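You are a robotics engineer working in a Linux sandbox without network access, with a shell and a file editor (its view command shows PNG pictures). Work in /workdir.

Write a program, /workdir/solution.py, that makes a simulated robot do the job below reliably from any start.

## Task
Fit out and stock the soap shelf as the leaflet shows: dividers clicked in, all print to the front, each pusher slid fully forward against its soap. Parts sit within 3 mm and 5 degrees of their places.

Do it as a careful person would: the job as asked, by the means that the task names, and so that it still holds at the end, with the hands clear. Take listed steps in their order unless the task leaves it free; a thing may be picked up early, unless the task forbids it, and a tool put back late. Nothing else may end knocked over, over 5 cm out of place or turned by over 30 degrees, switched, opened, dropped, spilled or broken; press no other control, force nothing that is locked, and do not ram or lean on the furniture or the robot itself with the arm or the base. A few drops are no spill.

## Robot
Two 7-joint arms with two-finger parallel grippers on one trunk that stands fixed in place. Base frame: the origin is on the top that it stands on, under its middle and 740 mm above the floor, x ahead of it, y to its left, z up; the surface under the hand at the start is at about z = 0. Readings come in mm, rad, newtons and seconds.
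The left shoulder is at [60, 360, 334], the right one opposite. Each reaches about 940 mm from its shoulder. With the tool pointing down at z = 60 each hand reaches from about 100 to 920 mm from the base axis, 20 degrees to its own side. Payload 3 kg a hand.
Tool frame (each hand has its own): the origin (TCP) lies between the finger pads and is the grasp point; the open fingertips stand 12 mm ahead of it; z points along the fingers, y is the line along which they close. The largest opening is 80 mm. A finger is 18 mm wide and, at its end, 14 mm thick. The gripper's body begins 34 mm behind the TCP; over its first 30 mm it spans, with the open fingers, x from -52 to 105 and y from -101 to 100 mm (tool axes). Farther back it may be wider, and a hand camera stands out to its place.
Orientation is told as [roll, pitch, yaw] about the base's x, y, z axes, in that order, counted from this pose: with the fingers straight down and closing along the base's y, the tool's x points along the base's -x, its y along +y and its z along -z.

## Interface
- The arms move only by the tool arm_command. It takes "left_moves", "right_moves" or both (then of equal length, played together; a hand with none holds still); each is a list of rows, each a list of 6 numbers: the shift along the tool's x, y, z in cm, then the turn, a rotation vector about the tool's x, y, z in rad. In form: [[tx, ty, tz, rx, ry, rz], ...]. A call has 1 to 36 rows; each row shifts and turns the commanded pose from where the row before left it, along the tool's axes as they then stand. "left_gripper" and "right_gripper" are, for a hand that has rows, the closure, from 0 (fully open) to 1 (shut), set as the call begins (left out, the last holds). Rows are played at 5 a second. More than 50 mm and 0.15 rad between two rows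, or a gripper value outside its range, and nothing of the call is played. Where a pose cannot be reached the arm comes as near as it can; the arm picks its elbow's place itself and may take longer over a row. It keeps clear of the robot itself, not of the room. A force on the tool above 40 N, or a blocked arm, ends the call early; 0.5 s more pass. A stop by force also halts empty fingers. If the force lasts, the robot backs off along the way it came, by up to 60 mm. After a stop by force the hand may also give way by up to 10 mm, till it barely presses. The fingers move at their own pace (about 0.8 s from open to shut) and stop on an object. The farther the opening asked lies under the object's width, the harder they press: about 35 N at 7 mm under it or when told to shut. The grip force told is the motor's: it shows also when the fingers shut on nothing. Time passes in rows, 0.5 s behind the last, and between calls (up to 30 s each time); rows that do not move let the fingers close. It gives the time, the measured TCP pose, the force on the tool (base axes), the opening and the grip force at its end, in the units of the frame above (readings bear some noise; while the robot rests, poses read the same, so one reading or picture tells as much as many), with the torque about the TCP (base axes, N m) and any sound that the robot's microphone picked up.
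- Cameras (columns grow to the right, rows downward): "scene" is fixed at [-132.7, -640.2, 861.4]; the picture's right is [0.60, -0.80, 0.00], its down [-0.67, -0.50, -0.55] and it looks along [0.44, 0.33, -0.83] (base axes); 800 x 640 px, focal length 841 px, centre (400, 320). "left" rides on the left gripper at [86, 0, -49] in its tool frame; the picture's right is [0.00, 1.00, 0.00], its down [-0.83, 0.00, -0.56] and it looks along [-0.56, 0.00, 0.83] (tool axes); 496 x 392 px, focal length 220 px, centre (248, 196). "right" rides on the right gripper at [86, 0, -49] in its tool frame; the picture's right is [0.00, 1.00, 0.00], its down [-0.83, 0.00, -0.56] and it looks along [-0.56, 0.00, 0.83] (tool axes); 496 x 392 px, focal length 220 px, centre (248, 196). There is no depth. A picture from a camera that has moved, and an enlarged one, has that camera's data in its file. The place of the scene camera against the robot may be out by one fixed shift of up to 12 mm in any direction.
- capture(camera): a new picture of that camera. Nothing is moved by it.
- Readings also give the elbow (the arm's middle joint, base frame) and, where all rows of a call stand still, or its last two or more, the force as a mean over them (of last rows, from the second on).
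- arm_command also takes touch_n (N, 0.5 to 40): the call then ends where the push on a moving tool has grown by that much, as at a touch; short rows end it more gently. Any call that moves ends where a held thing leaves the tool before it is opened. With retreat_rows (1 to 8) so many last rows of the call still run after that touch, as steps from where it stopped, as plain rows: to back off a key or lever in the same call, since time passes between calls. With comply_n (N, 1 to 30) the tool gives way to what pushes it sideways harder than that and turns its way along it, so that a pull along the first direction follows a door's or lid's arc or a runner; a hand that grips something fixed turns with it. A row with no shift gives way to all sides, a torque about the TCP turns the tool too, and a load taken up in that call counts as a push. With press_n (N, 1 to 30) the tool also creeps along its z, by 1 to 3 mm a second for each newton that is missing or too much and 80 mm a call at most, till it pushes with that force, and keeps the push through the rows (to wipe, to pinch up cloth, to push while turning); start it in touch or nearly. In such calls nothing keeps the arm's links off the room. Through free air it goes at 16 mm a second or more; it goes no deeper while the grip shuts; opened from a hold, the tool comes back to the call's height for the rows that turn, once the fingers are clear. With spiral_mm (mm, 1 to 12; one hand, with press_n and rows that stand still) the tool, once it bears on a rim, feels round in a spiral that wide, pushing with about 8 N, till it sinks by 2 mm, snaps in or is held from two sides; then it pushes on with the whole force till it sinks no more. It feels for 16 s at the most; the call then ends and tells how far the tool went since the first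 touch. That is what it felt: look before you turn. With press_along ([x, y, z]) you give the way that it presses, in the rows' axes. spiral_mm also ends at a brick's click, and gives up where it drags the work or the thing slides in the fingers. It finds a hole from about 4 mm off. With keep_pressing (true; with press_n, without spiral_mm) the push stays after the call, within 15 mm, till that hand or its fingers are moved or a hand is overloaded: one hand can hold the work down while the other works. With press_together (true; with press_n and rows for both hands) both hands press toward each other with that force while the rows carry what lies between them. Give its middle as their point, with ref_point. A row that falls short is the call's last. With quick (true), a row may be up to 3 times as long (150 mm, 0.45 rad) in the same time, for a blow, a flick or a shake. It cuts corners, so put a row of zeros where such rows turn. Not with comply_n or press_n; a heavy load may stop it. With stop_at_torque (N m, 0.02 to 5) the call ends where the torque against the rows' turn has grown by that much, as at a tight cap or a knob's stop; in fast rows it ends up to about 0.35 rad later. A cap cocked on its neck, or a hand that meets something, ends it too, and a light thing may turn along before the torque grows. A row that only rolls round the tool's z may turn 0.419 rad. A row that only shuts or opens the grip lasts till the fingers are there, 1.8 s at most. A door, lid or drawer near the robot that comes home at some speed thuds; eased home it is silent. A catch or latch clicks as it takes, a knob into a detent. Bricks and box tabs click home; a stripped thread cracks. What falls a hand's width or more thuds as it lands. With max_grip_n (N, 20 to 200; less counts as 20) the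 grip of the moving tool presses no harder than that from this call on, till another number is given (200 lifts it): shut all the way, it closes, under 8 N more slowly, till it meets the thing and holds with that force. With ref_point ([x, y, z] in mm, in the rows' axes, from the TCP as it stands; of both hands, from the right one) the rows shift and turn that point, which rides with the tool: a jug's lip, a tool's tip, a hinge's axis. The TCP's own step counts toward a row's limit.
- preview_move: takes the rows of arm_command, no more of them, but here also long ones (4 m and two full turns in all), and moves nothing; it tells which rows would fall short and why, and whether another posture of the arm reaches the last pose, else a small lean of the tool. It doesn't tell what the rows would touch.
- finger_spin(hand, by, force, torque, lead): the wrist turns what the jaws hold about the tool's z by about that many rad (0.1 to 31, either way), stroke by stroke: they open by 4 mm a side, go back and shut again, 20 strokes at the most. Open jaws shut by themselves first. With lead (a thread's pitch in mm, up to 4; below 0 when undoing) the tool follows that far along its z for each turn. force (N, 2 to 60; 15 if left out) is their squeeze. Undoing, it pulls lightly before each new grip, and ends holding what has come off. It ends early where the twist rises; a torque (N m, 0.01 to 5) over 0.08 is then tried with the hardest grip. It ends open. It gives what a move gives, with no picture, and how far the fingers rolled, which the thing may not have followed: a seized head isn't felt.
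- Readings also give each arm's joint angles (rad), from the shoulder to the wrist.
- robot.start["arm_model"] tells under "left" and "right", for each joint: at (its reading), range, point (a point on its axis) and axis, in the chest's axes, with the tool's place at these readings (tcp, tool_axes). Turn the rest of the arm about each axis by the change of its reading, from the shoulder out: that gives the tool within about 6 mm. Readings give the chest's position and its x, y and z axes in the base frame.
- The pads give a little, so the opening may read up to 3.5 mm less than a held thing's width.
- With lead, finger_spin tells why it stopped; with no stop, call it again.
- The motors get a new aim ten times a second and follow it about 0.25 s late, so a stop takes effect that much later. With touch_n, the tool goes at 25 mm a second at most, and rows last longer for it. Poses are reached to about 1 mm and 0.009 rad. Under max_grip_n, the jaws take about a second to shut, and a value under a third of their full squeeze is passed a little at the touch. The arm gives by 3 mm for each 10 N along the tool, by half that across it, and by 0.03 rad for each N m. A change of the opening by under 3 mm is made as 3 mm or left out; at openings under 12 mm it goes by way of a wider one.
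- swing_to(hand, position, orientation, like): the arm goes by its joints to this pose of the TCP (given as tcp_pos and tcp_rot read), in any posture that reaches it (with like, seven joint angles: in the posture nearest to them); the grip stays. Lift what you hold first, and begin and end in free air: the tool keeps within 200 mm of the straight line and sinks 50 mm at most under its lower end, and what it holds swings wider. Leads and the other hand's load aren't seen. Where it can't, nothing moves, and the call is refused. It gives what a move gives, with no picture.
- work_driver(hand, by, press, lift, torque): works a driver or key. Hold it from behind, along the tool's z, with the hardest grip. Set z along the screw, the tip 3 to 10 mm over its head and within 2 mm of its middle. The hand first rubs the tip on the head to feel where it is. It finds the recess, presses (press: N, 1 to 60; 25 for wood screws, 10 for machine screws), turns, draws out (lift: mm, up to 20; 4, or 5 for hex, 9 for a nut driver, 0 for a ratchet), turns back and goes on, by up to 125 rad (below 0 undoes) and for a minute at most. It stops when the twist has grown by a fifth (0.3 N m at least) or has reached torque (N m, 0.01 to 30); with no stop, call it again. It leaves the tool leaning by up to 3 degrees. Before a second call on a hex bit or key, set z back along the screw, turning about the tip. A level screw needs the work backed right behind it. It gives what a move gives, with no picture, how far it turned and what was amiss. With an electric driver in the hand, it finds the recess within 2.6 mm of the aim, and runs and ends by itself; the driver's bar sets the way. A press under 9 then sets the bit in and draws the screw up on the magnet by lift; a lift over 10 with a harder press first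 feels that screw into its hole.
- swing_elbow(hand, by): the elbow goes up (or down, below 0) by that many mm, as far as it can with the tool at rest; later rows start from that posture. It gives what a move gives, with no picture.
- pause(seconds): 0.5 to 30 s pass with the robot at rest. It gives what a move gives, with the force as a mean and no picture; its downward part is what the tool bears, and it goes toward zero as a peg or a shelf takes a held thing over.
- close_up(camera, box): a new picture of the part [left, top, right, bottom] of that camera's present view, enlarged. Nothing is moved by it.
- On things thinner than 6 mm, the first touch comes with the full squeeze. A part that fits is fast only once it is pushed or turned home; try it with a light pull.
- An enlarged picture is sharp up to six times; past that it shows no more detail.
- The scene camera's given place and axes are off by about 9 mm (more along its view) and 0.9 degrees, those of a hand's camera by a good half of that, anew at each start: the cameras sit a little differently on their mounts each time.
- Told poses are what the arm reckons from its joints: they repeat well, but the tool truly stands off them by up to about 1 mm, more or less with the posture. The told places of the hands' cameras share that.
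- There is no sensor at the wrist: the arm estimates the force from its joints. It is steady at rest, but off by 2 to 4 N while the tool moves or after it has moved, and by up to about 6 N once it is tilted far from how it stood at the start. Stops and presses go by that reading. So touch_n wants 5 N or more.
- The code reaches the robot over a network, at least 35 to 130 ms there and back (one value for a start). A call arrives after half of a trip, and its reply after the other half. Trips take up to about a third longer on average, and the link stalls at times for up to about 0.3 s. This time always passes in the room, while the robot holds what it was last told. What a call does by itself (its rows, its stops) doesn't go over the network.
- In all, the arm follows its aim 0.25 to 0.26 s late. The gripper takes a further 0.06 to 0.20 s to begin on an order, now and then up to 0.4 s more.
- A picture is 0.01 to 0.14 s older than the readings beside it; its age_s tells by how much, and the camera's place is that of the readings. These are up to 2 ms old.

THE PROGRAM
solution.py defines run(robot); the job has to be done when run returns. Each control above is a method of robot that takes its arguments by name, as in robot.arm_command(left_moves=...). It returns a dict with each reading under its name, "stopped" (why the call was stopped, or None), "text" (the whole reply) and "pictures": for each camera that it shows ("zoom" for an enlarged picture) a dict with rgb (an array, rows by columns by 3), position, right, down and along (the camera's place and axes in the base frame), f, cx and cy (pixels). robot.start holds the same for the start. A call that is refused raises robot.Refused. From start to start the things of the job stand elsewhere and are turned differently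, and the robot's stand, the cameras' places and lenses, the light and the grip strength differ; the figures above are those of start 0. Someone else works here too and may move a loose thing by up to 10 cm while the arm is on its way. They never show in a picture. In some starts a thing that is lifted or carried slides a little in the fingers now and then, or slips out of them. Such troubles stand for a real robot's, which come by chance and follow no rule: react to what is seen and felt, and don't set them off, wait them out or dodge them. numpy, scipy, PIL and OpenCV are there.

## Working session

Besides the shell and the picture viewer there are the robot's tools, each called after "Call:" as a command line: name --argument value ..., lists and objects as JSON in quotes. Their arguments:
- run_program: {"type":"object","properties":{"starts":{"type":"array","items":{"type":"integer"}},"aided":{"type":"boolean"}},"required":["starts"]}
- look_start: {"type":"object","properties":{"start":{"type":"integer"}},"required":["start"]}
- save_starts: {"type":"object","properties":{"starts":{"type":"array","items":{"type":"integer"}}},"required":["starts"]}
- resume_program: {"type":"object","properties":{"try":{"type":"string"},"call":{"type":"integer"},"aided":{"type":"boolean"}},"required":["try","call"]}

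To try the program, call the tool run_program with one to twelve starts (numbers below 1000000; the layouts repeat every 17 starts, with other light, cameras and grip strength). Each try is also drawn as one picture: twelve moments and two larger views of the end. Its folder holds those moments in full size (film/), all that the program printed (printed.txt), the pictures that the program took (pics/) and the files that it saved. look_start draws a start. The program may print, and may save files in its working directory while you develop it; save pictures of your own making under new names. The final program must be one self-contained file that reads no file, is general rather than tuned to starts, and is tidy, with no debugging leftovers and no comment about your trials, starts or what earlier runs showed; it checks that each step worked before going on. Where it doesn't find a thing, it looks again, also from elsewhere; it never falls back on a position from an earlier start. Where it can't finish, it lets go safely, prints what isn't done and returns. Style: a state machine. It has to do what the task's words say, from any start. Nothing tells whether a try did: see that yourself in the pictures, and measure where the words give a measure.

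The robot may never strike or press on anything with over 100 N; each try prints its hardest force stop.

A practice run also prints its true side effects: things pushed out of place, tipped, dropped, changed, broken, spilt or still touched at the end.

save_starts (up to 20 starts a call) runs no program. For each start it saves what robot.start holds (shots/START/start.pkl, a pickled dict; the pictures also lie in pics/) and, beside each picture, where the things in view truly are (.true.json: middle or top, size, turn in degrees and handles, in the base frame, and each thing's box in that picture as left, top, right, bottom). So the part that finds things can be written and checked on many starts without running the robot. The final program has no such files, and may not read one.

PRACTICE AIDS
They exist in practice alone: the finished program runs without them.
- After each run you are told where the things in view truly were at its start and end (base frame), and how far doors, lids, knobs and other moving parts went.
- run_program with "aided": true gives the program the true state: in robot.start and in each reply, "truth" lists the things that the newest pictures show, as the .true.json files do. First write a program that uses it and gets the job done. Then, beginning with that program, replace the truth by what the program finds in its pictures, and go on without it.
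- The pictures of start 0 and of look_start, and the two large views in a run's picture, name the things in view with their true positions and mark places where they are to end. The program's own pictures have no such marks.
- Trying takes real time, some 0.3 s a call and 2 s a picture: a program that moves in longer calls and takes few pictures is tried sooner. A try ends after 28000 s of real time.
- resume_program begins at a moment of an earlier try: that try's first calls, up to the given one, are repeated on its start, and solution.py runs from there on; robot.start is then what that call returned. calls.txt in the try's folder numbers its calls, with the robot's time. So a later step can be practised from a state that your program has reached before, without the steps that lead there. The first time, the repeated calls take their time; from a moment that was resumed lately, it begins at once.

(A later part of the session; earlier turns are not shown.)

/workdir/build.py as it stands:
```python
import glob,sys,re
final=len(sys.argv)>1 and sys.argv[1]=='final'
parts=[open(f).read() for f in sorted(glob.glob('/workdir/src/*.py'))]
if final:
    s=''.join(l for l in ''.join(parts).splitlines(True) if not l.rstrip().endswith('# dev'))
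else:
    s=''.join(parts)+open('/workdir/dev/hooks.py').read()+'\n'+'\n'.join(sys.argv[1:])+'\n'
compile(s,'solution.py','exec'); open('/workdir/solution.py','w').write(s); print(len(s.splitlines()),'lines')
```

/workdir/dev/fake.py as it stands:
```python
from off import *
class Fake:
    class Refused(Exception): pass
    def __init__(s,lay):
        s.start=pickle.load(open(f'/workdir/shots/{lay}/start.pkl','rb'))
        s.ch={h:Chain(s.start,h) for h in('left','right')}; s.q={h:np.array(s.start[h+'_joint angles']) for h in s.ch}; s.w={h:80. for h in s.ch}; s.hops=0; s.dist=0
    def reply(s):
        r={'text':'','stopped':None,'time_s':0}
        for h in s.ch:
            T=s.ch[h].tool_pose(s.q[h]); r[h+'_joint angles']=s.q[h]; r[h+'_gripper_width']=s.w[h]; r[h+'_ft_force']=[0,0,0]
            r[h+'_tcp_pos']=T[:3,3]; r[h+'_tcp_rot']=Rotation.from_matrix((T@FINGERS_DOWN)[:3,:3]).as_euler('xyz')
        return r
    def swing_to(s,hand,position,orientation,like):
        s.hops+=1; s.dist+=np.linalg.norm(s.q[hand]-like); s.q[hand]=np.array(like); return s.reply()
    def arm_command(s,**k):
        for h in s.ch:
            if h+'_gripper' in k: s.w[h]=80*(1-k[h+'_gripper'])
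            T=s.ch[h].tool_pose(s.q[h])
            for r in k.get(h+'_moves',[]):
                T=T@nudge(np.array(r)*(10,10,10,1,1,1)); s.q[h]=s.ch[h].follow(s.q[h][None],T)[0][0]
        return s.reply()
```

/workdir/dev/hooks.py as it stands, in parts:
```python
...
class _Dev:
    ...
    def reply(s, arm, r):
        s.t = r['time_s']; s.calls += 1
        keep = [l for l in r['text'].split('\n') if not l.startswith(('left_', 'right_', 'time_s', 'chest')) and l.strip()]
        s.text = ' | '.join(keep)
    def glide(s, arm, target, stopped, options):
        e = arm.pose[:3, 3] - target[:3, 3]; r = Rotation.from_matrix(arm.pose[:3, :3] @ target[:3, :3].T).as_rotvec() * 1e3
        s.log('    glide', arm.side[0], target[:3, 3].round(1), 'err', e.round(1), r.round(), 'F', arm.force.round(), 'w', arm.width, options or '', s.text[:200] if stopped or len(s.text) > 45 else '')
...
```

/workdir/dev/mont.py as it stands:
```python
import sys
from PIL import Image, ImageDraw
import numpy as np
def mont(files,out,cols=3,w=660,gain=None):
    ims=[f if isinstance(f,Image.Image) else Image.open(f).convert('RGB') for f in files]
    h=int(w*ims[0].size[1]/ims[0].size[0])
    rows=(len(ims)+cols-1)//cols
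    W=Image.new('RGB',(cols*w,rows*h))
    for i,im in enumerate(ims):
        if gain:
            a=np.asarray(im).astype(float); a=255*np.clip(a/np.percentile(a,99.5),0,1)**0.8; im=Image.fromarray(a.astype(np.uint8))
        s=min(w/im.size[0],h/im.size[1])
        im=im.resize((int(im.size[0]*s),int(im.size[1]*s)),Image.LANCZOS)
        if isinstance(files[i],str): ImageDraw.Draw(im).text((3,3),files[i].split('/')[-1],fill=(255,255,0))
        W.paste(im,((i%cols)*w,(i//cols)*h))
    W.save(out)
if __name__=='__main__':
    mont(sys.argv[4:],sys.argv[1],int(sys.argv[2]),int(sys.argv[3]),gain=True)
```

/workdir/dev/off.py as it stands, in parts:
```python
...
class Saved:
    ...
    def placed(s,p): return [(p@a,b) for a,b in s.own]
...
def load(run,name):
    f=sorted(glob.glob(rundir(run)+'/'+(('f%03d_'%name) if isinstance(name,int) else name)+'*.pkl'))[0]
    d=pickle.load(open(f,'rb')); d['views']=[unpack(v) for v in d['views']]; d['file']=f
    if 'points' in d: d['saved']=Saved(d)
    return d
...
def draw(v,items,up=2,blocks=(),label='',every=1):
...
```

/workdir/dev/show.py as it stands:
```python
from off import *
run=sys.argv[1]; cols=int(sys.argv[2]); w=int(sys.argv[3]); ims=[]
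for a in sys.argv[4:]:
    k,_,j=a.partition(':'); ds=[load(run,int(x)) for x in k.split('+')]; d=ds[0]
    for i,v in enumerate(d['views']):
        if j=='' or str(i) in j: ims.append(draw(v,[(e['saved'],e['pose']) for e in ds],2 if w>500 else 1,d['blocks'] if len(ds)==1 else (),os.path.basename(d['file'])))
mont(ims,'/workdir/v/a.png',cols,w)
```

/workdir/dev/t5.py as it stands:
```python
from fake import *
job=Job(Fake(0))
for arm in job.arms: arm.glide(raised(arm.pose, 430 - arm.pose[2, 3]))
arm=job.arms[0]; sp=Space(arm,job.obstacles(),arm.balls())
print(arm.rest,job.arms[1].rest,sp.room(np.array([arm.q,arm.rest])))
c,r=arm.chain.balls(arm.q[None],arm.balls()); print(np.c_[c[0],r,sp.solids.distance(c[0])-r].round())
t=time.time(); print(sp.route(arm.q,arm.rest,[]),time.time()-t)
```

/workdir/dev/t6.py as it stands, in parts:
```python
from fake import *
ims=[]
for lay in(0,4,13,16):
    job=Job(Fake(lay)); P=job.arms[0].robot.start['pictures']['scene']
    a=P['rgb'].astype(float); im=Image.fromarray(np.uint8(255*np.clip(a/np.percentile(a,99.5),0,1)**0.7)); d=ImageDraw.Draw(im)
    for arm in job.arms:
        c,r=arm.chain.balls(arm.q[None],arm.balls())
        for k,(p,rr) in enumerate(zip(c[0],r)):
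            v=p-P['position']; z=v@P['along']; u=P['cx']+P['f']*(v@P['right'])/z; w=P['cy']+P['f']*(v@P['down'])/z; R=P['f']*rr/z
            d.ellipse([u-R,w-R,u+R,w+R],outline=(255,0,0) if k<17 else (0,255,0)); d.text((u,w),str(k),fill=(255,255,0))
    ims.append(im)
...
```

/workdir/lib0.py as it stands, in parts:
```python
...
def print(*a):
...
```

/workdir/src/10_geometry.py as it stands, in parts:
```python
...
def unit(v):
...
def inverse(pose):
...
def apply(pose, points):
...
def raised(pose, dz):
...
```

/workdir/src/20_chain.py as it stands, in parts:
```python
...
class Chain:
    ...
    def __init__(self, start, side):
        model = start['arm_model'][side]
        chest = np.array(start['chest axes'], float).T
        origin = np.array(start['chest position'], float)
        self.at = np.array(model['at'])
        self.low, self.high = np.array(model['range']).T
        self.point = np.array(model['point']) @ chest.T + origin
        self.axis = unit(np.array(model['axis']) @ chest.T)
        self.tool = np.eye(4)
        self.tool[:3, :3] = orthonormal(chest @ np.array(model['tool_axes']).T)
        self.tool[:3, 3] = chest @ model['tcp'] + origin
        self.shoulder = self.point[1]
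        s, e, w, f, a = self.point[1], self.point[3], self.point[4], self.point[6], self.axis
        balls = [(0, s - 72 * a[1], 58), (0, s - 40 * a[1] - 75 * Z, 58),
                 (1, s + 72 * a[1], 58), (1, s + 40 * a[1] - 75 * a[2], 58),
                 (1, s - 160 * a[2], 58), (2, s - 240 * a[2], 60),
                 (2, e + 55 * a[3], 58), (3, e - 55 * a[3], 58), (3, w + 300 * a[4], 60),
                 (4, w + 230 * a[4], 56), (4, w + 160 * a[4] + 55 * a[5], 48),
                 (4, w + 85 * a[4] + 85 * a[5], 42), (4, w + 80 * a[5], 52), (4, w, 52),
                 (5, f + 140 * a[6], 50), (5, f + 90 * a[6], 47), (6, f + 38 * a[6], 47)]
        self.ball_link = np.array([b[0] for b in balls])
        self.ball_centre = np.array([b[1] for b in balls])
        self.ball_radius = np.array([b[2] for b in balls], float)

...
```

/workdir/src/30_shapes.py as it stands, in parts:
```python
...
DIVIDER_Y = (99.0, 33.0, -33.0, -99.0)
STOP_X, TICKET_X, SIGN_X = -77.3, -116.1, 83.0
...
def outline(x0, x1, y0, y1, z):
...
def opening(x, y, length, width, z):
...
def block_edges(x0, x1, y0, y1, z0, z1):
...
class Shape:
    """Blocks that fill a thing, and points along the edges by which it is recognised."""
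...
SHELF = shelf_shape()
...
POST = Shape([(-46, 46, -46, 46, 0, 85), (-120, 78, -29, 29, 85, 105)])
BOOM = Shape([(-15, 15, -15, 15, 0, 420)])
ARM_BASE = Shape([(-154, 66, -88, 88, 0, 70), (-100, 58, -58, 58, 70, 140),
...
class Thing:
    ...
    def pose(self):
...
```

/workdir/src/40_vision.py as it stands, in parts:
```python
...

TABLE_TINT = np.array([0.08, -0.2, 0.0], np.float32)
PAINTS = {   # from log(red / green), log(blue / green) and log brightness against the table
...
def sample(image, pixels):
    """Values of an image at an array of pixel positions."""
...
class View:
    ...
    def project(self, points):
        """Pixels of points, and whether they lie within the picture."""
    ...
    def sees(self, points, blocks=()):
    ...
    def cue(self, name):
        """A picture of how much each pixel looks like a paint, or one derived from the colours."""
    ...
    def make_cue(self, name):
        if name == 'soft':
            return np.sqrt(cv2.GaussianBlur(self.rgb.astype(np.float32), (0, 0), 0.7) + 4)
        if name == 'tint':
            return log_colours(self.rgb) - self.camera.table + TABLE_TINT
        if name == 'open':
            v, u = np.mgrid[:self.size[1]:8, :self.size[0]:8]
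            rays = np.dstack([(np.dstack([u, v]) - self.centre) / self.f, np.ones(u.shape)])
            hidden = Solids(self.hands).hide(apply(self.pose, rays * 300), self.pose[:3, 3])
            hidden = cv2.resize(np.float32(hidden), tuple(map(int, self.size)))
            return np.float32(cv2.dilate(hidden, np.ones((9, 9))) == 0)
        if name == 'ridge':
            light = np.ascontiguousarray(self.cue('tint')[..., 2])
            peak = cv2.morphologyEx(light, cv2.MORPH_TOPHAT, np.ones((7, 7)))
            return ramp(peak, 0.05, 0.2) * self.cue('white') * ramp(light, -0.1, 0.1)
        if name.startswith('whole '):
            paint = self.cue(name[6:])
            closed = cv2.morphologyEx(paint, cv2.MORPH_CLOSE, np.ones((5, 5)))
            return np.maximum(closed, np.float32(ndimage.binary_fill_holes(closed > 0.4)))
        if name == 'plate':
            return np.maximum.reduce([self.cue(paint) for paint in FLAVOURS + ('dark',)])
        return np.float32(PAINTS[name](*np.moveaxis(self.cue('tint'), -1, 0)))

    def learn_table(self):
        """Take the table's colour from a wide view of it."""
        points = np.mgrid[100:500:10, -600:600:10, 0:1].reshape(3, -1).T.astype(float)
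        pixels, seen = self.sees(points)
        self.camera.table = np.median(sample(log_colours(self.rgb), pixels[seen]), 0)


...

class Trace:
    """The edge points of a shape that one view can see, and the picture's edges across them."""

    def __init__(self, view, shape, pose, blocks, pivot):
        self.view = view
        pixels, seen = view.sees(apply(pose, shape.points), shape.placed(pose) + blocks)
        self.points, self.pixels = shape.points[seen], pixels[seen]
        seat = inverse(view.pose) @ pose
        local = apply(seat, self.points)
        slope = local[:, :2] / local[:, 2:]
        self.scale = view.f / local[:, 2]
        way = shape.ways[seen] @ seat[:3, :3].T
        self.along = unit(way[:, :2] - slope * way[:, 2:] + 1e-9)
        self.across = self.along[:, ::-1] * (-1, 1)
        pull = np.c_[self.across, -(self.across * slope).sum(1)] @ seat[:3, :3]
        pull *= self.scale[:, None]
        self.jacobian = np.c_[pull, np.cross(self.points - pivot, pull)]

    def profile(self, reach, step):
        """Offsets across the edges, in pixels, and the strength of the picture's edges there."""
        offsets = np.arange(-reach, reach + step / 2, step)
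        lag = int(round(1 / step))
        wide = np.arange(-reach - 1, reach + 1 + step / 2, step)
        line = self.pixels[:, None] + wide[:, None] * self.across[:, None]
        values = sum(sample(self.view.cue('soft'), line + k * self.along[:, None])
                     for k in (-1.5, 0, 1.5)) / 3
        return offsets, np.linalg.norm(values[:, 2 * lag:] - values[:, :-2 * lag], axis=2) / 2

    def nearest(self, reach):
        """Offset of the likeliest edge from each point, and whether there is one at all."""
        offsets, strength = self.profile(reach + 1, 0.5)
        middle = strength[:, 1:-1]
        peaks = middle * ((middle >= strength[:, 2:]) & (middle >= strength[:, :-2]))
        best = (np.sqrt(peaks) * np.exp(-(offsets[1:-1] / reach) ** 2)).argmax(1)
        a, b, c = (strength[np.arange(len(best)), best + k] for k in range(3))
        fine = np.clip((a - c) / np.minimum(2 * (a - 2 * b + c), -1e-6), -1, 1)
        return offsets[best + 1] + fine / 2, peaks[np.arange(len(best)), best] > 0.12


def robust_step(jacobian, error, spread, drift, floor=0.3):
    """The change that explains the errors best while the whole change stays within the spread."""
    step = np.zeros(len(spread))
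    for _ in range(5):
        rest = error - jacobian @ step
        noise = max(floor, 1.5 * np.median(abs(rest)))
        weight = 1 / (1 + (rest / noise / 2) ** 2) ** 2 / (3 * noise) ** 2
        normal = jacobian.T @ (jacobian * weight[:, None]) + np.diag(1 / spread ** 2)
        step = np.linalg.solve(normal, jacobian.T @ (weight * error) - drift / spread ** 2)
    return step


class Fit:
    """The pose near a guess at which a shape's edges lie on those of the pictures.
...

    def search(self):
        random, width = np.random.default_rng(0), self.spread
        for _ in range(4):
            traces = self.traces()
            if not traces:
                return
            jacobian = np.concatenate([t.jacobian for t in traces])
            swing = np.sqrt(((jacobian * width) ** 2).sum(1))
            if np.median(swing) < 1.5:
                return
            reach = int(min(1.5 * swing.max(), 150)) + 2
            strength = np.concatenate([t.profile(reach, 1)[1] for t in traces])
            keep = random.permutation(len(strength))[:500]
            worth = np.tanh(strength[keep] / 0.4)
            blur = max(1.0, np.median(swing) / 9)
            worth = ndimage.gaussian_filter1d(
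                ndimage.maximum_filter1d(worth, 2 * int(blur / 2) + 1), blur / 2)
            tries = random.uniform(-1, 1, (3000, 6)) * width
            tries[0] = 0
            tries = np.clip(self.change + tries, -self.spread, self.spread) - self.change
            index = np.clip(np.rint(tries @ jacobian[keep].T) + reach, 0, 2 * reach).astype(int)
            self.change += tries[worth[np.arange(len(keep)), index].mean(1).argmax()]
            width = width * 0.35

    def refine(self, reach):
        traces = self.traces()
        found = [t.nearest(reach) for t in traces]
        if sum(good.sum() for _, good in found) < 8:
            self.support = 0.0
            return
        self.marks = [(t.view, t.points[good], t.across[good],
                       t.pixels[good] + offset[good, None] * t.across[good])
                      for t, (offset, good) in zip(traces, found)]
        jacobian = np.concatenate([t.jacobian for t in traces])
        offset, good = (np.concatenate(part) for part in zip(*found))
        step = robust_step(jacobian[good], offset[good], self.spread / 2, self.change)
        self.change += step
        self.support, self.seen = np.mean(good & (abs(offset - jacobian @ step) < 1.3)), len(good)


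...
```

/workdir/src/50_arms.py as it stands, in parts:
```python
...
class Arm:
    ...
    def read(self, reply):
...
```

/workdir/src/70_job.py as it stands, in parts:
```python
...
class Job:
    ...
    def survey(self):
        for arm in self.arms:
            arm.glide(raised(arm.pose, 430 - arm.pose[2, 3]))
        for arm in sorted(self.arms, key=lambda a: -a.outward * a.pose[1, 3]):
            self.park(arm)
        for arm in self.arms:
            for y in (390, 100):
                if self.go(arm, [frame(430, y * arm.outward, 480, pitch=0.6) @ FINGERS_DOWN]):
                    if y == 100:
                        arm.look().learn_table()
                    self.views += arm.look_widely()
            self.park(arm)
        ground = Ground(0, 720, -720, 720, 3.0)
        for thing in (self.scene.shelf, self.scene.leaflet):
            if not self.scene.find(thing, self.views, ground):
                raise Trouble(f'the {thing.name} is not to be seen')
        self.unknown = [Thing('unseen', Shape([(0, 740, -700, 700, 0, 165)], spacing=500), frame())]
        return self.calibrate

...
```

```bash
cd /workdir; python3 - <<'E'
s=open('src/20_chain.py').read()
a=s.index("        s, e, w, f, a = self.point[1]"); b=s.index("        self.ball_link")
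s=s[:a]+'''        s, e, w, f = self.point[[1, 3, 4, 6]]
        a = self.axis.copy()
        a[0::2] *= np.sign(a[0] @ Z)
        balls = [(0, s - 72 * a[1], 58), (0, s - 40 * a[1] - 75 * Z, 58),
                 (1, s + 72 * a[1], 58), (1, s + 40 * a[1] + 75 * a[2], 58),
                 (1, s + 160 * a[2], 58), (2, s + 240 * a[2], 60),
                 (2, e + 55 * a[3], 58), (3, e - 55 * a[3], 58), (3, w - 300 * a[4], 60),
                 (4, w - 230 * a[4], 56), (4, w - 160 * a[4] + 55 * a[5], 48),
                 (4, w - 85 * a[4] + 85 * a[5], 42), (4, w + 80 * a[5], 52), (4, w, 52),
                 (5, f - 140 * a[6], 50), (5, f - 90 * a[6], 47), (6, f - 38 * a[6], 47)]
'''+s[b:]
open('src/20_chain.py','w').write(s)
E
cd dev; sed -i 's/^print(arm.chain.axis.*/print(job.arms[0].chain.axis)/' t6.py; python3 t6.py && python3 t5.py | tail -4
```

```text
[[ 0.    0.   -1.  ]
 [-0.13  0.99  0.  ]
 [ 0.14  0.02 -0.99]
 [-0.13  0.99  0.  ]
 [-0.82 -0.11  0.56]
 [-0.13  0.99 -0.  ]
 [ 0.    0.    1.  ]]
 [ 569. -141.  429.   13.  141.]
 [ 569. -148.  452.   16.  155.]]
[[ 0.7   0.42  0.04  1.24 -0.02  1.48  0.74]
 [-0.95 -0.72  0.04  2.47  0.03  1.39 -0.02]] 0.011211633682250977
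```

View /workdir/v/a.png

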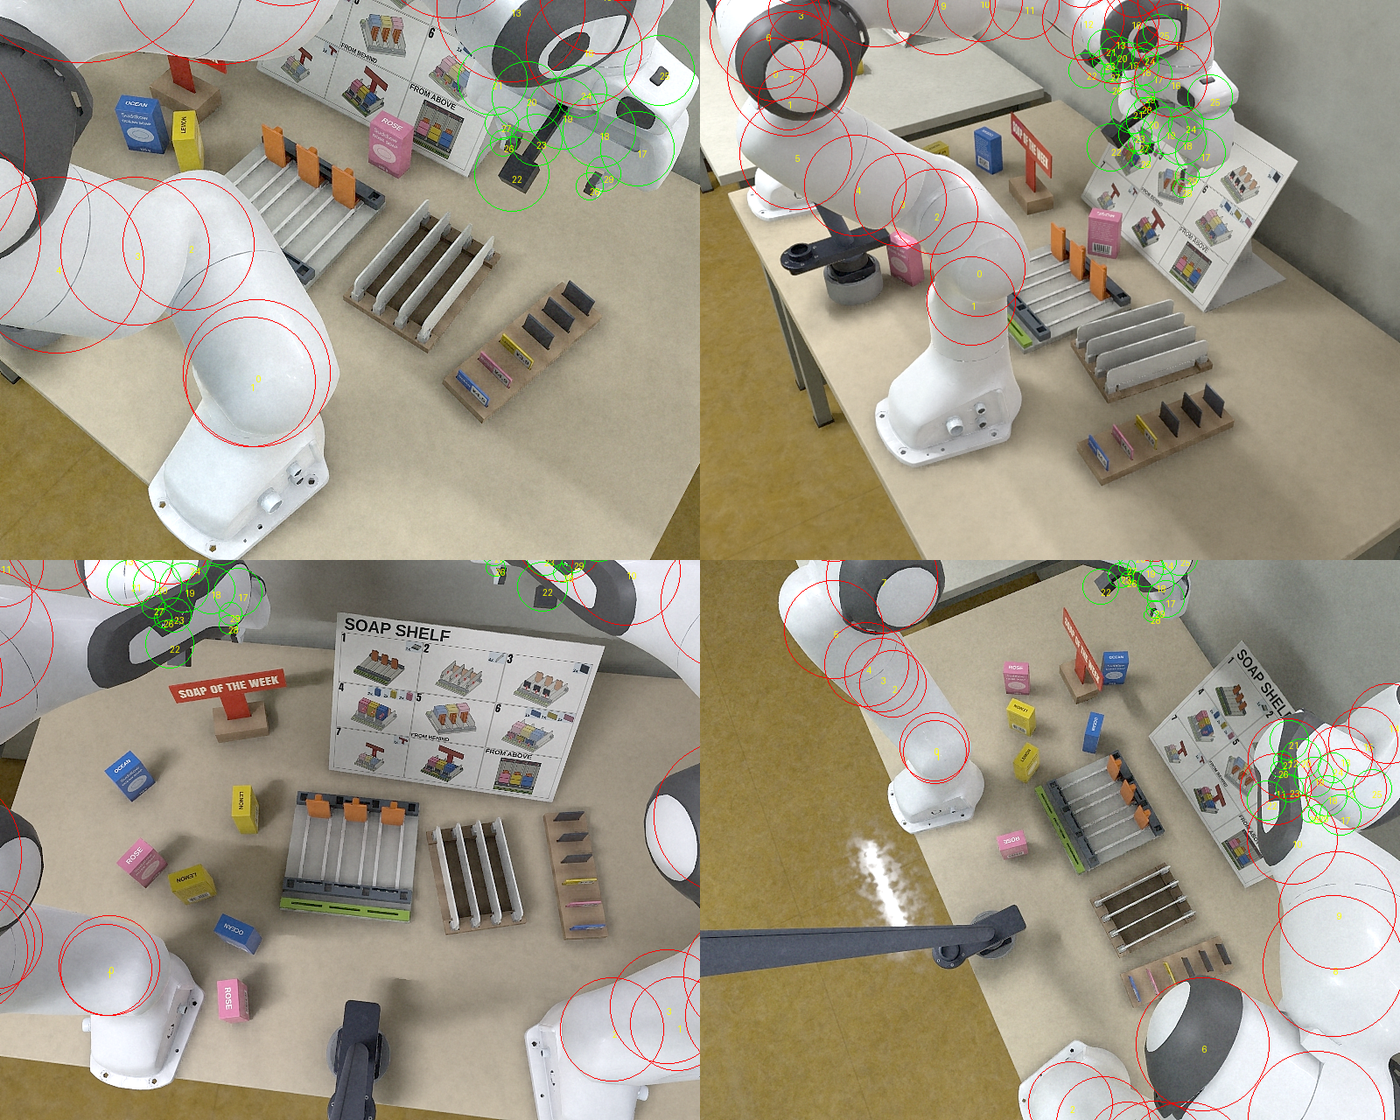

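```bash
cd /workdir; sed -i 's/(2, e + 55 \* a\[3\], 58), (3, e - 55 \* a\[3\], 58)/(2, e + 55 * a[3], 62), (3, e - 55 * a[3], 62)/' src/20_chain.py; sed -i 's/BOOM = Shape(\[(-15, 15, -15, 15, 0, 420)\])/BOOM = Shape([(-16, 16, -16, 16, 0, 1100)], spacing=500)/' src/30_shapes.py; python3 - <<'E'
s=open('/workdir/dev/hooks.py').read()
s=s.replace("if not l.startswith(('left_', 'right_', 'time_s', 'chest'))","if not l.startswith(('left_', 'right_', 'time_s', 'chest', 'left joints', 'right joints'))")
open('/workdir/dev/hooks.py','w').write(s)
s=open('/workdir/src/70_job.py').read()
s=s.replace("""        for arm in self.arms:
            arm.glide(raised(arm.pose, 430 - arm.pose[2, 3]))
""","""        for arm in self.arms:
            arm.glide(raised(arm.pose, 400 - arm.pose[2, 3]))
""")
open('/workdir/src/70_job.py','w').write(s)
E
python3 build.py
```

```text
1292 lines
```

Call:
run_program --starts '[8]'

```text
start 8: the program ran to its end; ended at 125 s after 92 calls; force stops 0; side effects: none; picture: runs/012_start8/film.png
truly, at the start (base frame, mm): front stop middle [379.0, -422.0, 27.0], turned -89.0 degrees; rose soap ticket middle [299.0, -424.0, 21.0], turned -89.0 degrees; rose soap box middle [338.0, 454.0, 44.0], turned -42.0 degrees; rose soap box middle [498.0, -61.0, 44.0], turned 86.0 degrees; front stop middle [419.0, -421.0, 27.0], turned -89.0 degrees; lemon soap ticket middle [339.0, -423.0, 21.0], turned -89.0 degrees; lemon soap box middle [235.0, 368.0, 44.0], turned 43.0 degrees; lemon soap box middle [156.0, 145.0, 44.0], turned 4.0 degrees; front stop middle [459.0, -420.0, 27.0], turned -89.0 degrees; ocean soap ticket middle [259.0, -424.0, 21.0], turned -89.0 degrees; ocean soap box middle [239.0, 240.0,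 44.0], turned 87.0 degrees; offer sign middle [467.0, 196.0, 82.0], turned -119.0 degrees; divider middle [323.0, -215.0, 30.0], turned -81.0 degrees; divider middle [329.0, -250.0, 30.0], turned -81.0 degrees; divider middle [334.0, -286.0, 30.0], turned -81.0 degrees; divider middle [340.0, -321.0, 30.0], turned -81.0 degrees
truly, at the end (base frame, mm): front stop middle [379.0, -422.0, 27.0], turned -89.0 degrees; rose soap ticket middle [299.0, -424.0, 21.0], turned -89.0 degrees; rose soap box middle [338.0, 454.0, 44.0], turned -42.0 degrees; rose soap box middle [498.0, -61.0, 44.0], turned 86.0 degrees; front stop middle [419.0, -421.0, 27.0], turned -89.0 degrees; lemon soap ticket middle [339.0, -423.0, 21.0], turned -89.0 degrees; lemon soap box middle [235.0, 368.0, 44.0], turned 43.0 degrees; lemon soap box middle [156.0, 145.0, 44.0], turned 4.0 degrees; front stop middle [459.0, -420.0, 27.0], turned -89.0 degrees; ocean soap ticket middle [259.0, -424.0, 21.0], turned -89.0 degrees; ocean soap box middle [239.0, 240.0, 44.0], turned 87.0 degrees; ocean soap box middle [321.0, 227.0, 44.0], turned 144.0 degrees; offer sign middle [467.0, 196.0, 82.0], turned -119.0 degrees; divider middle [323.0, -215.0, 30.0], turned -81.0 degrees; divider middle [329.0, -250.0, 30.0], turned -81.0 degrees; divider middle [334.0, -286.0, 30.0], turned -81.0 degrees
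```

```bash
cd /workdir; cut -c1-260 runs/012_start8/log.txt
```

```text
== survey  t=0 real=0
    glide l [638.6 106.  400. ] err [-0.1 -0.1  0.5] [0. 0. 0.] F [-0.  0.  0.] w 80.1  
    glide r [ 498.3 -396.8  400. ] err [ 0.1 -0.3  0.1] [0. 0. 0.] F [-1. -1. -1.] w 80.1  
    swing l [430. 100. 480.] [-0.79  0.03  1.28  1.66  0.27  2.    0.54] dq 0.44  
    swing l [430. 100. 480.] [-0.79  0.03  1.28  1.66  0.27  2.    0.54] dq 0.44  
    swing l [430. 100. 480.] [-0.79  0.03  1.28  1.66  0.27  2.    0.54] dq 0.44  
    swing l [430. 100. 480.] [-0.79  0.03  1.28  1.66  0.27  2.    0.54] dq 0.44  
    swing l [430. 100. 480.] [-0.79  0.03  1.28  1.66  0.27  2.    0.54] dq 0.44  
    swing l [430. 100. 480.] [-0.79  0.03  1.28  1.66  0.27  2.    0.54] dq 0.44  
    swing l [451. 407. 452.] [-1.09 -0.5   0.79  2.06  0.24  1.74  0.15] dq 0.05  
    swing r [ 459. -242.  464.] [-0.55 -0.08  0.76  1.76  0.12  2.03  0.22] dq 0.10  
    swing r [ 430. -100.  480.] [-0.82  0.03  1.31  1.66  0.27  2.    0.55] dq 0.05  
  found shelf (array([355.8, -35.2,   0. ]), -0.1)
   candidates [(0.53, 0.74, array([553., -47.])), (0.5, 0.33, array([686., -13.])), (0.48, 0.32, array([ 705., -102.])), (0.46, 0.33, array([686., -13.]))]
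  found leaflet (array([553.5, -47.2,   5.5]), -1.5)
== calibrate  t=44 real=22
    swing l [342. -35. 213.] [ 0.65 -0.01  0.31  2.42  0.    0.73  0.95] dq 0.09  
   fit 001 calibrate sup 0.77 n 831 d [-0.7   4.24 -0.39] [ 8.8 -8.5  2.7]
    swing l [313. -78. 214.] [ 0.42  0.03  0.64  2.39 -0.12  0.68  0.31] dq 0.19  
   fit 002 calibrate sup 0.98 n 842 d [-11.83  -8.23  -0.86] [9.7 8.2 2.7]
   fit 003 calibrate sup 0.76 n 958 d [-13.11   1.22  -0.08] [-4.5  6.4  1.7]
    swing l [362. -47. 254.] [-0.26  0.    1.17  2.27  0.12  0.92 -1.77] dq 0.06  
   fit 004 calibrate sup 0.98 n 1017 d [ 0.28 -7.01 -2.78] [ 13.5 -10.   -2.7]
   fit 005 calibrate sup 0.74 n 913 d [ 0.21  1.73 -0.7 ] [ -3.9 -14.4   2.1]
    swing l [340. -36. 213.] [-0.21 -0.03  1.17  2.42  0.04  0.73 -1.87] dq 0.05  
   fit 006 calibrate sup 0.80 n 973 d [-9.09 -8.95 -0.05] [-10.    0.5   2.5]
calibrated left [-3.23 -1.26 -2.53 11.6  -9.94 -2.42] [349.73 -36.92  -0.17   0.     0.    -0.  ] 0.31343523167761367
   fit 007 calibrate sup 0.73 n 853 d [ 6.09 -0.41 -6.22] [-3.6 -9.6 -2.4]
    swing r [341. -34. 214.] [ 0.61 -0.17  0.25  2.6   0.06  0.71  0.06] dq 0.05  
   fit 008 calibrate sup 0.97 n 904 d [ 1.7  -6.88 -6.32] [ 15.1 -13.2  -2.6]
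   fit 009 calibrate sup 0.75 n 1010 d [-4.09  9.9  -5.79] [16.6  4.3 -1.7]
    swing r [377. -31. 244.] [ 0.76 -0.09  0.02  2.4   0.09  0.95 -1.12] dq 0.06  
    swing r [407. -31. 281.] [ 0.72 -0.02 -0.02  2.19  0.17  1.21 -0.29] dq 0.08  
    swing r [432. -35. 325.] [ 0.67  0.06 -0.06  1.98  0.25  1.47  0.54] dq 0.09  
   fit 010 calibrate sup 0.96 n 1036 d [  5.01 -14.12  -7.38] [ -6.2 -16.2   2.9]
   fit 011 calibrate sup 0.80 n 921 d [ 0.17 -5.18 -6.85] [-10.3   3.7  -0.5]
   fit 012 calibrate sup 0.98 n 994 d [ -4.83 -13.08  -6.12] [ 9.2 12.1 -2.3]
calibrated right [-1.91  2.83 -7.29 14.09  7.79  6.88] [350.34 -36.61  -0.11   0.     0.    -0.  ] 0.2808145080915677
== take_stock  t=125 real=55
   candidates [(0.54, 0.8, array([548., -47.])), (0.53, 0.32, array([694., -12.])), (0.5, 0.34, array([683., -90.])), (0.49, 0.3, array([694., -11.]))]
  found leaflet (array([548.1, -46.9,   7.3]), -1.2)
   candidates [(0.45, 0.66, array([468., 194.])), (0.41, 0.64, array([468., 194.])), (0.4, 0.75, array([467., 195.]))]
  found stand (array([467.5, 194.9,  -0. ]), -29.2)
   candidates [(0.64, 0.91, array([ 331., -268.])), (0.6, 0.91, array([ 331., -268.])), (0.55, 0.82, array([ 343., -266.]))]
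  found rack (array([ 330.6, -267.9,   -0. ]), 8.6)
   candidates [(0.44, 0.78, array([ 357., -422.])), (0.43, 0.66, array([ 317., -422.])), (0.36, 0.67, array([ 357., -426.]))]
  found holder (array([ 357.1, -421.5,    0. ]), 1.3)
   candidates [(0.77, 0.79, array([338., 454.])), (0.71, 0.77, array([497., -62.]))]
   facing rose soap 0.76 0.21
  found rose soap (array([338.3, 454.2,   0. ]), 47.4)
   candidates [(0.7, 0.77, array([236., 368.])), (0.55, 0.74, array([157., 146.]))]
   facing lemon soap 0.25 0.58
  found lemon soap (array([235.8, 368.3,   0. ]), 132.7)
   candidates [(0.53, 0.75, array([240., 241.])), (0.53, 0.78, array([321., 228.]))]
   facing ocean soap 0.2 0.69
  found ocean soap (array([320.9, 227.9,   0. ]), -126.2)
   candidates [(0.71, 0.77, array([497., -62.])), (0.44, 0.39, array([496., -81.]))]
   facing rose soap 0.21 0.71
  found rose soap (array([497.3, -62. ,  -0. ]), 178.3)
   candidates [(0.55, 0.74, array([157., 146.])), (0.29, 0.34, array([178., 161.]))]
   facing lemon soap 0.24 0.6
  found lemon soap (array([156.9, 146.5,  -0. ]), 93.6)
   candidates [(0.53, 0.75, array([240., 241.])), (0.3, 0.41, array([241., 220.]))]
   facing ocean soap 0.19 0.66
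  found ocean soap (array([240.1, 241.3,   0. ]), 177.2)
   tickets [[  0.   0. 103.]
 [214.   0.   0.]
 [  0. 177.   0.]] (2, 0, 1)
```

```bash
cd /workdir/dev; python3 show.py 012 3 600 1 2 3 4 9 10
```

```text
(no output)
```

View /workdir/v/a.png

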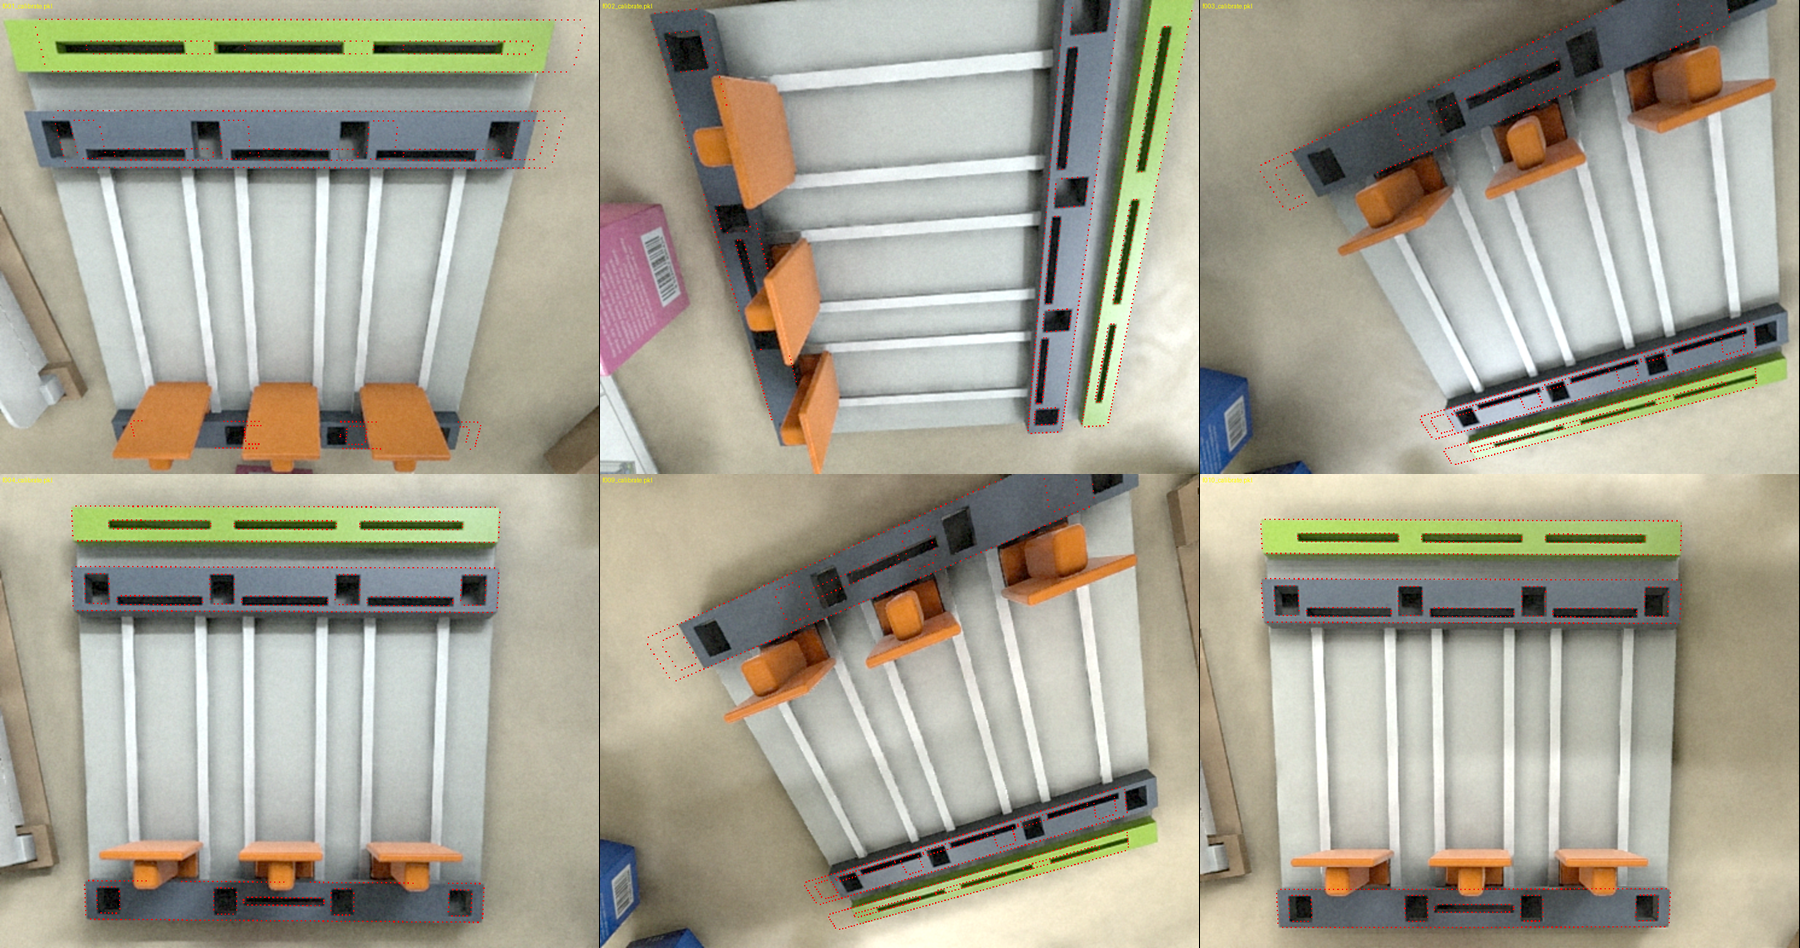

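```bash
cd /workdir; python3 - <<'E'
s=open('src/40_vision.py').read()
s=s.replace('''        if name == 'tint':''','''        if name == 'edges':
            gx, gy = (cv2.Sobel(self.cue('soft'), -1, *d) / 8 for d in ((1, 0), (0, 1)))
            slopes = [gx * np.float32(np.cos(a)) + gy * np.float32(np.sin(a)) for a in BEARINGS]
            strength = np.sqrt([cv2.transform(s * s, np.ones((1, 3))) for s in slopes])
            return np.tanh(np.maximum(strength - 0.5 * np.roll(strength, 4, 0), 0) / 0.4)
        if name == 'tint':''')
s=s.replace('''TABLE_TINT =''','''BEARINGS = np.arange(8) * np.pi / 8
TABLE_TINT =''')
s=s.replace('''    def learn_table(self):''','''    def edges_near(self, tolerance):
        """For each bearing, a picture of the edges across it, widened by so many pixels."""
        size = 2 * int(tolerance) + 1
        return np.array([cv2.blur(cv2.dilate(layer, np.ones((size, size), np.uint8)), (size, size))
                         for layer in self.cue('edges')])

    def learn_table(self):''')
a=s.index('class Trace:'); b=s.index('def robust_step')
s=s[:a]+'''class Trace:
    """The edge points of a shape that one view can see, and the picture's edges across them."""

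    def __init__(self, view, shape, pose, blocks, pivot):
        self.view, self.seat = view, inverse(view.pose) @ pose
        pixels, seen = view.sees(apply(pose, shape.points), shape.placed(pose) + blocks)
        self.points, self.pixels = shape.points[seen], pixels[seen]
        self.kind = abs(shape.ways[seen]).argmax(1)
        local = apply(self.seat, self.points)
        slope = local[:, :2] / local[:, 2:]
        way = shape.ways[seen] @ self.seat[:3, :3].T
        self.along = unit(way[:, :2] - slope * way[:, 2:] + 1e-9)
        self.across = self.along[:, ::-1] * (-1, 1)
        pull = np.c_[self.across, -(self.across * slope).sum(1)] @ self.seat[:3, :3]
        pull *= view.f / local[:, 2:]
        self.levers = self.points - pivot
        self.jacobian = np.c_[pull, np.cross(self.levers, pull)]

    def worth(self, chosen, changes, edges):
        """How much edge the chosen points meet after each of many changes of the pose."""
        levers = self.levers[chosen]
        motion = np.concatenate([np.tile(np.eye(3)[:, None], (1, len(levers), 1)),
                                 np.cross(np.eye(3)[:, None], levers)]) @ self.seat[:3, :3].T
        local = np.float32(apply(self.seat, self.points[chosen])) + (
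            np.float32(changes) @ np.float32(motion).reshape(6, -1)).reshape(len(changes), -1, 3)
        scale = np.float32(self.view.f) / np.maximum(local[..., 2], 1)
        u, v = (np.clip(local[..., k] * scale + (self.view.centre[k] + 0.5), 0,
                        self.view.size[k] - 1).astype(int) for k in (0, 1))
        bearing = np.arctan2(self.across[chosen, 1], self.across[chosen, 0])
        return edges[np.rint(bearing / BEARINGS[1]).astype(int) % 8, v, u]

    def nearest(self, reach):
        """Offset in pixels of the likeliest edge from each point, and whether there is one."""
        offsets = np.arange(-reach - 2, reach + 2.25, 0.5)
        line = self.pixels[:, None] + offsets[:, None] * self.across[:, None]
        values = sum(sample(self.view.cue('soft'), line + k * self.along[:, None])
                     for k in (-1.5, 0, 1.5)) / 3
        strength = np.linalg.norm(values[:, 4:] - values[:, :-4], axis=2) / 2
        offsets, middle = offsets[3:-3], strength[:, 1:-1]
        peaks = middle * ((middle >= strength[:, 2:]) & (middle >= strength[:, :-2]))
        best = (np.sqrt(peaks) * np.exp(-(offsets / reach) ** 2)).argmax(1)
        a, b, c = (strength[np.arange(len(best)), best + k] for k in range(3))
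        fine = np.clip((a - c) / np.minimum(2 * (a - 2 * b + c), -1e-6), -1, 1)
        return offsets[best] + fine / 2, peaks[np.arange(len(best)), best] > 0.12


def fair_weights(traces):
    """Weights of the edge points by which the short edges count about as much as the long ones."""
    kind = np.concatenate([t.kind for t in traces])
    weights = 1 / (np.bincount(kind)[kind] + 0.1 * len(kind))
    return weights / weights.sum()


'''+s[b:]
a=s.index('    def search(self):'); b=s.index('    def refine(self')
s=s[:a]+'''    def search(self):
        """Try many poses within the spread, keeping the best while the tolerance narrows."""
        random, traces = np.random.default_rng(0), self.traces()
        swings = [np.percentile(np.linalg.norm(t.jacobian * self.spread, axis=1), 80) for t in traces]
        weights = fair_weights(traces)
        drawn = np.bincount(random.choice(len(weights), 400, p=weights), minlength=len(weights))
        drawn = np.split(drawn, np.cumsum([len(t.points) for t in traces]))
        tries = random.uniform(-1, 1, (1500, 6)) * self.spread
        tries[0] = 0
        scan = np.linspace(-1, 1, 81)[:, None] * self.spread
        for share in (1 / 8, 1 / 16, 1 / 32, 1 / 64, 1 / 128):
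            score = -0.5 * ((tries / self.spread) ** 2).sum(1)
            for trace, swing, count in zip(traces, swings, drawn):
                if count.any():
                    edges = trace.view.edges_near(min(swing * share + 0.5, 20))
                    score += trace.worth(count > 0, tries, edges) @ count[count > 0]
            best = tries[np.argsort(-score)[:20]]
            if max(swings) * share < 0.5:
                break
            near = best.repeat(40, 0) + random.normal(0, share, (800, 6)) * self.spread
            lines = [np.where(np.arange(6) == axis, scan, best[0]) for axis in range(6)]
            tries = np.clip(np.concatenate([best, near, *lines]), -self.spread, self.spread)
        self.change = best[0]

'''+s[b:]
s=s.replace("        self.support, self.seen = np.mean(good & (abs(offset - jacobian @ step) < 1.3)), len(good)",
"""        self.support = fair_weights(traces) @ (good & (abs(offset - jacobian @ step) < 1.3))
        self.seen = len(good)""")
open('src/40_vision.py','w').write(s)
E
cd dev; cat > t7.py <<'E'
from off import *
for k in range(1,13):
    d=load('012',k); t=time.time()
    f=Fit(d['views'],SHELF,d['guess'],(20,25,10,.02,.02,.05),d['blocks']); print(k,round(f.support,2),f.change*(1,1,1,1e3,1e3,1e3),round(time.time()-t,2))
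E
python3 t7.py
```

```text
1 0.95 [-0.65 -8.43 -0.48 10.85 -8.15  2.49] 0.08
2 0.99 [-11.83  -8.23  -0.87   9.77   8.25   2.68] 0.07
3 0.98 [-13.06 -17.81  -0.04  -5.27   7.32   2.15] 0.07
4 0.98 [ 0.28 -7.01 -2.79 13.46 -9.91 -2.69] 0.07
5 0.94 [  0.28 -19.22  -0.56  -3.95 -13.39   1.95] 0.07
6 0.97 [ -9.08 -21.56  -0.08  -8.74   2.21   1.55] 0.07
7 0.91 [  6.09 -13.21  -6.16  -4.95 -10.77  -2.32] 0.07
8 0.96 [  1.7   -6.88  -6.32  15.14 -13.18  -2.58] 0.07
9 0.99 [-4.15 -9.45 -6.28 17.31  6.32 -2.22] 0.07
10 0.97 [  5.01 -14.12  -7.39  -6.11 -16.11   2.88] 0.07
11 0.95 [  0.19 -17.79  -6.67 -10.57   4.64  -0.4 ] 0.07
12 0.97 [ -4.83 -13.09  -6.12   9.17  12.14  -2.34] 0.07
```

```bash
cd /workdir/dev; cat > meas.py <<'E'
from off import *
def measure(pairs,make,p0,spread,iters=(6,4,3,2,2),names=None):
    """pairs: (view, pose, blocks); make(p)->Shape with stable point count"""
    p=np.array(p0,float); spread=np.array(spread,float)
    for reach in iters:
        sh=make(p); J=[];E=[]
        ds=[make(p+d).points-sh.points for d in np.eye(len(p))*1e-3]
        for v,pose,blocks in pairs:
            px,seen=v.sees(apply(pose,sh.points),sh.placed(pose)+list(blocks))
            if seen.sum()<3: continue
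            t=Trace(v,sh,pose,list(blocks),np.zeros(3)); off,good=t.nearest(reach)
            J.append(np.column_stack([(t.jacobian[:,:3]*d[seen]).sum(1)/1e-3 for d in ds])[good]); E.append(off[good])
        J=np.concatenate(J);E=np.concatenate(E)
        st=robust_step(J,E,spread,p-p0); p+=st
    n=(abs(J)>0.3).sum(0)
    return p,n,np.median(abs(E-J@st))
def fixed(blocks,edges,n=12):
    s=Shape(blocks,edges); E=np.array(edges,float); u=np.linspace(0.15,0.85,n)[:,None]
    s.points=np.concatenate([a+(b-a)*u for a,b in E]); s.ways=np.concatenate([np.tile(unit(b-a),(n,1)) for a,b in E]); return s
E
cat > t8.py <<'E'
from meas import *
pairs=[]
for k in range(1,13):
    d=load('012',k); f=Fit(d['views'],SHELF,d['guess'],(20,25,10,.02,.02,.05),d['blocks']); pairs.append((d['views'][0],f.pose,[]))
def make(p):
    x0,x1,w,top,xr,wr,tr=p; B=[];E=[]
    for y in(-66,0,66):
        a=(x0,x1,y-w,y+w,20,top); b=(x1,xr,y-wr,y+wr,20,tr); B+=[a,b]
        E+=[e for e in block_edges(*a)[4:]]+[e for k,e in enumerate(block_edges(*b)[4:]) if k in(0,1,2,6,7)]
    return fixed(B,E)
for p0 in([50,53,22,80,68,6,78],[50,54,21,84,70,7,84]):
    p,n,r=measure(pairs,make,p0,[5]*7,(8,6,4,3,2)); print(p,n,r)
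def make2(p):
    z,w,xe=p; B=[];E=[]
    for y in(-86,-46,-20,20,46,86):
        B.append((-72,50,y-w,y+w,12,z)); E+=[((-70,y+s*w,z),(40,y+s*w,z)) for s in(1,-1)]
    return fixed(B,E)
print(measure(pairs,make2,[15,2,0],[3,2,1],(4,3,2)))
def make3(p):
    zs,zr,w,ws,a,b,c,d,e,f=p
    B=[(a,b,-ws,ws,0,zs),(c,d,-w,w,0,zr),(e,f,-w,w,0,zr)]
    return fixed(B,sum((outline(*k[:4],k[5]) for k in B),[]),30)
print(measure(pairs,make3,[23,27,112,112,-125,-108,-94,-72,72,94],[1]*10,(3,2,2)))
def make4(p):
    xs,ls,ws,xt,lt,wt,xg,lg,wg,xh,lh,wh=p; E=opening(xg,0,lg,wg,27)
    for y in(-66,0,66): E+=opening(xs,y,ls,ws,27)+opening(xt,y,lt,wt,23)
    for y in DIVIDER_Y: E+=opening(xh,y,lh,wh,27)+opening(-xh,y,lh,wh,27)
    return fixed(SHELF.blocks,E,6)
print(measure([(v,p_,make(p).placed(p_)) for v,p_,_ in pairs],make4,[STOP_X,4.45,45.2,TICKET_X,4.15,53.6,83,4.45,45.2,83,14.9,12.8],[1]*12,(2,2,2)))
ims=[]
for k in(1,2,8,10,5,7):
    v,pose,_=pairs[k]; im=draw(v,[(make(p),pose)],3); c=v.project(apply(pose,[[60,0,55]]))[0][0]*3
    ims.append(im.crop((c[0]-330,c[1]-260,c[0]+330,c[1]+260)))
mont(ims,'../v/a.png',3,560)
E
python3 t8.py
```

```text
[50.48 53.97 19.67 85.29 69.09  5.74 77.37] [1017  856 1977 1055  806 1042  684] 0.45869545062070527
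[50.47 53.96 19.68 85.29 69.1   5.74 77.36] [1018  856 1977 1055  808 1043  683] 0.45769904835772635
(array([17.06,  2.95,  0.  ]), array([ 891, 1728,    0]), np.float64(0.12030732581286148))
(array([  22.89,   26.9 ,  111.96,  112.01, -125.01, -108.02,  -94.1 ,  -72.09,   72.07,   93.96]), array([1230, 1986, 1231,  660,  360,  360,  355,  360,  306,  321]), np.float64(0.18009902108738998))
(array([ -77.27,    4.14,   44.92, -116.18,    3.76,   53.39,   83.12,    4.42,   45.24,   83.08,   14.65,   12.62]), array([ 432,  432,  432,  432,  432,  432,  106,  106,  108, 1031, 1031, 1025]), np.float64(0.1920244658746889))
```

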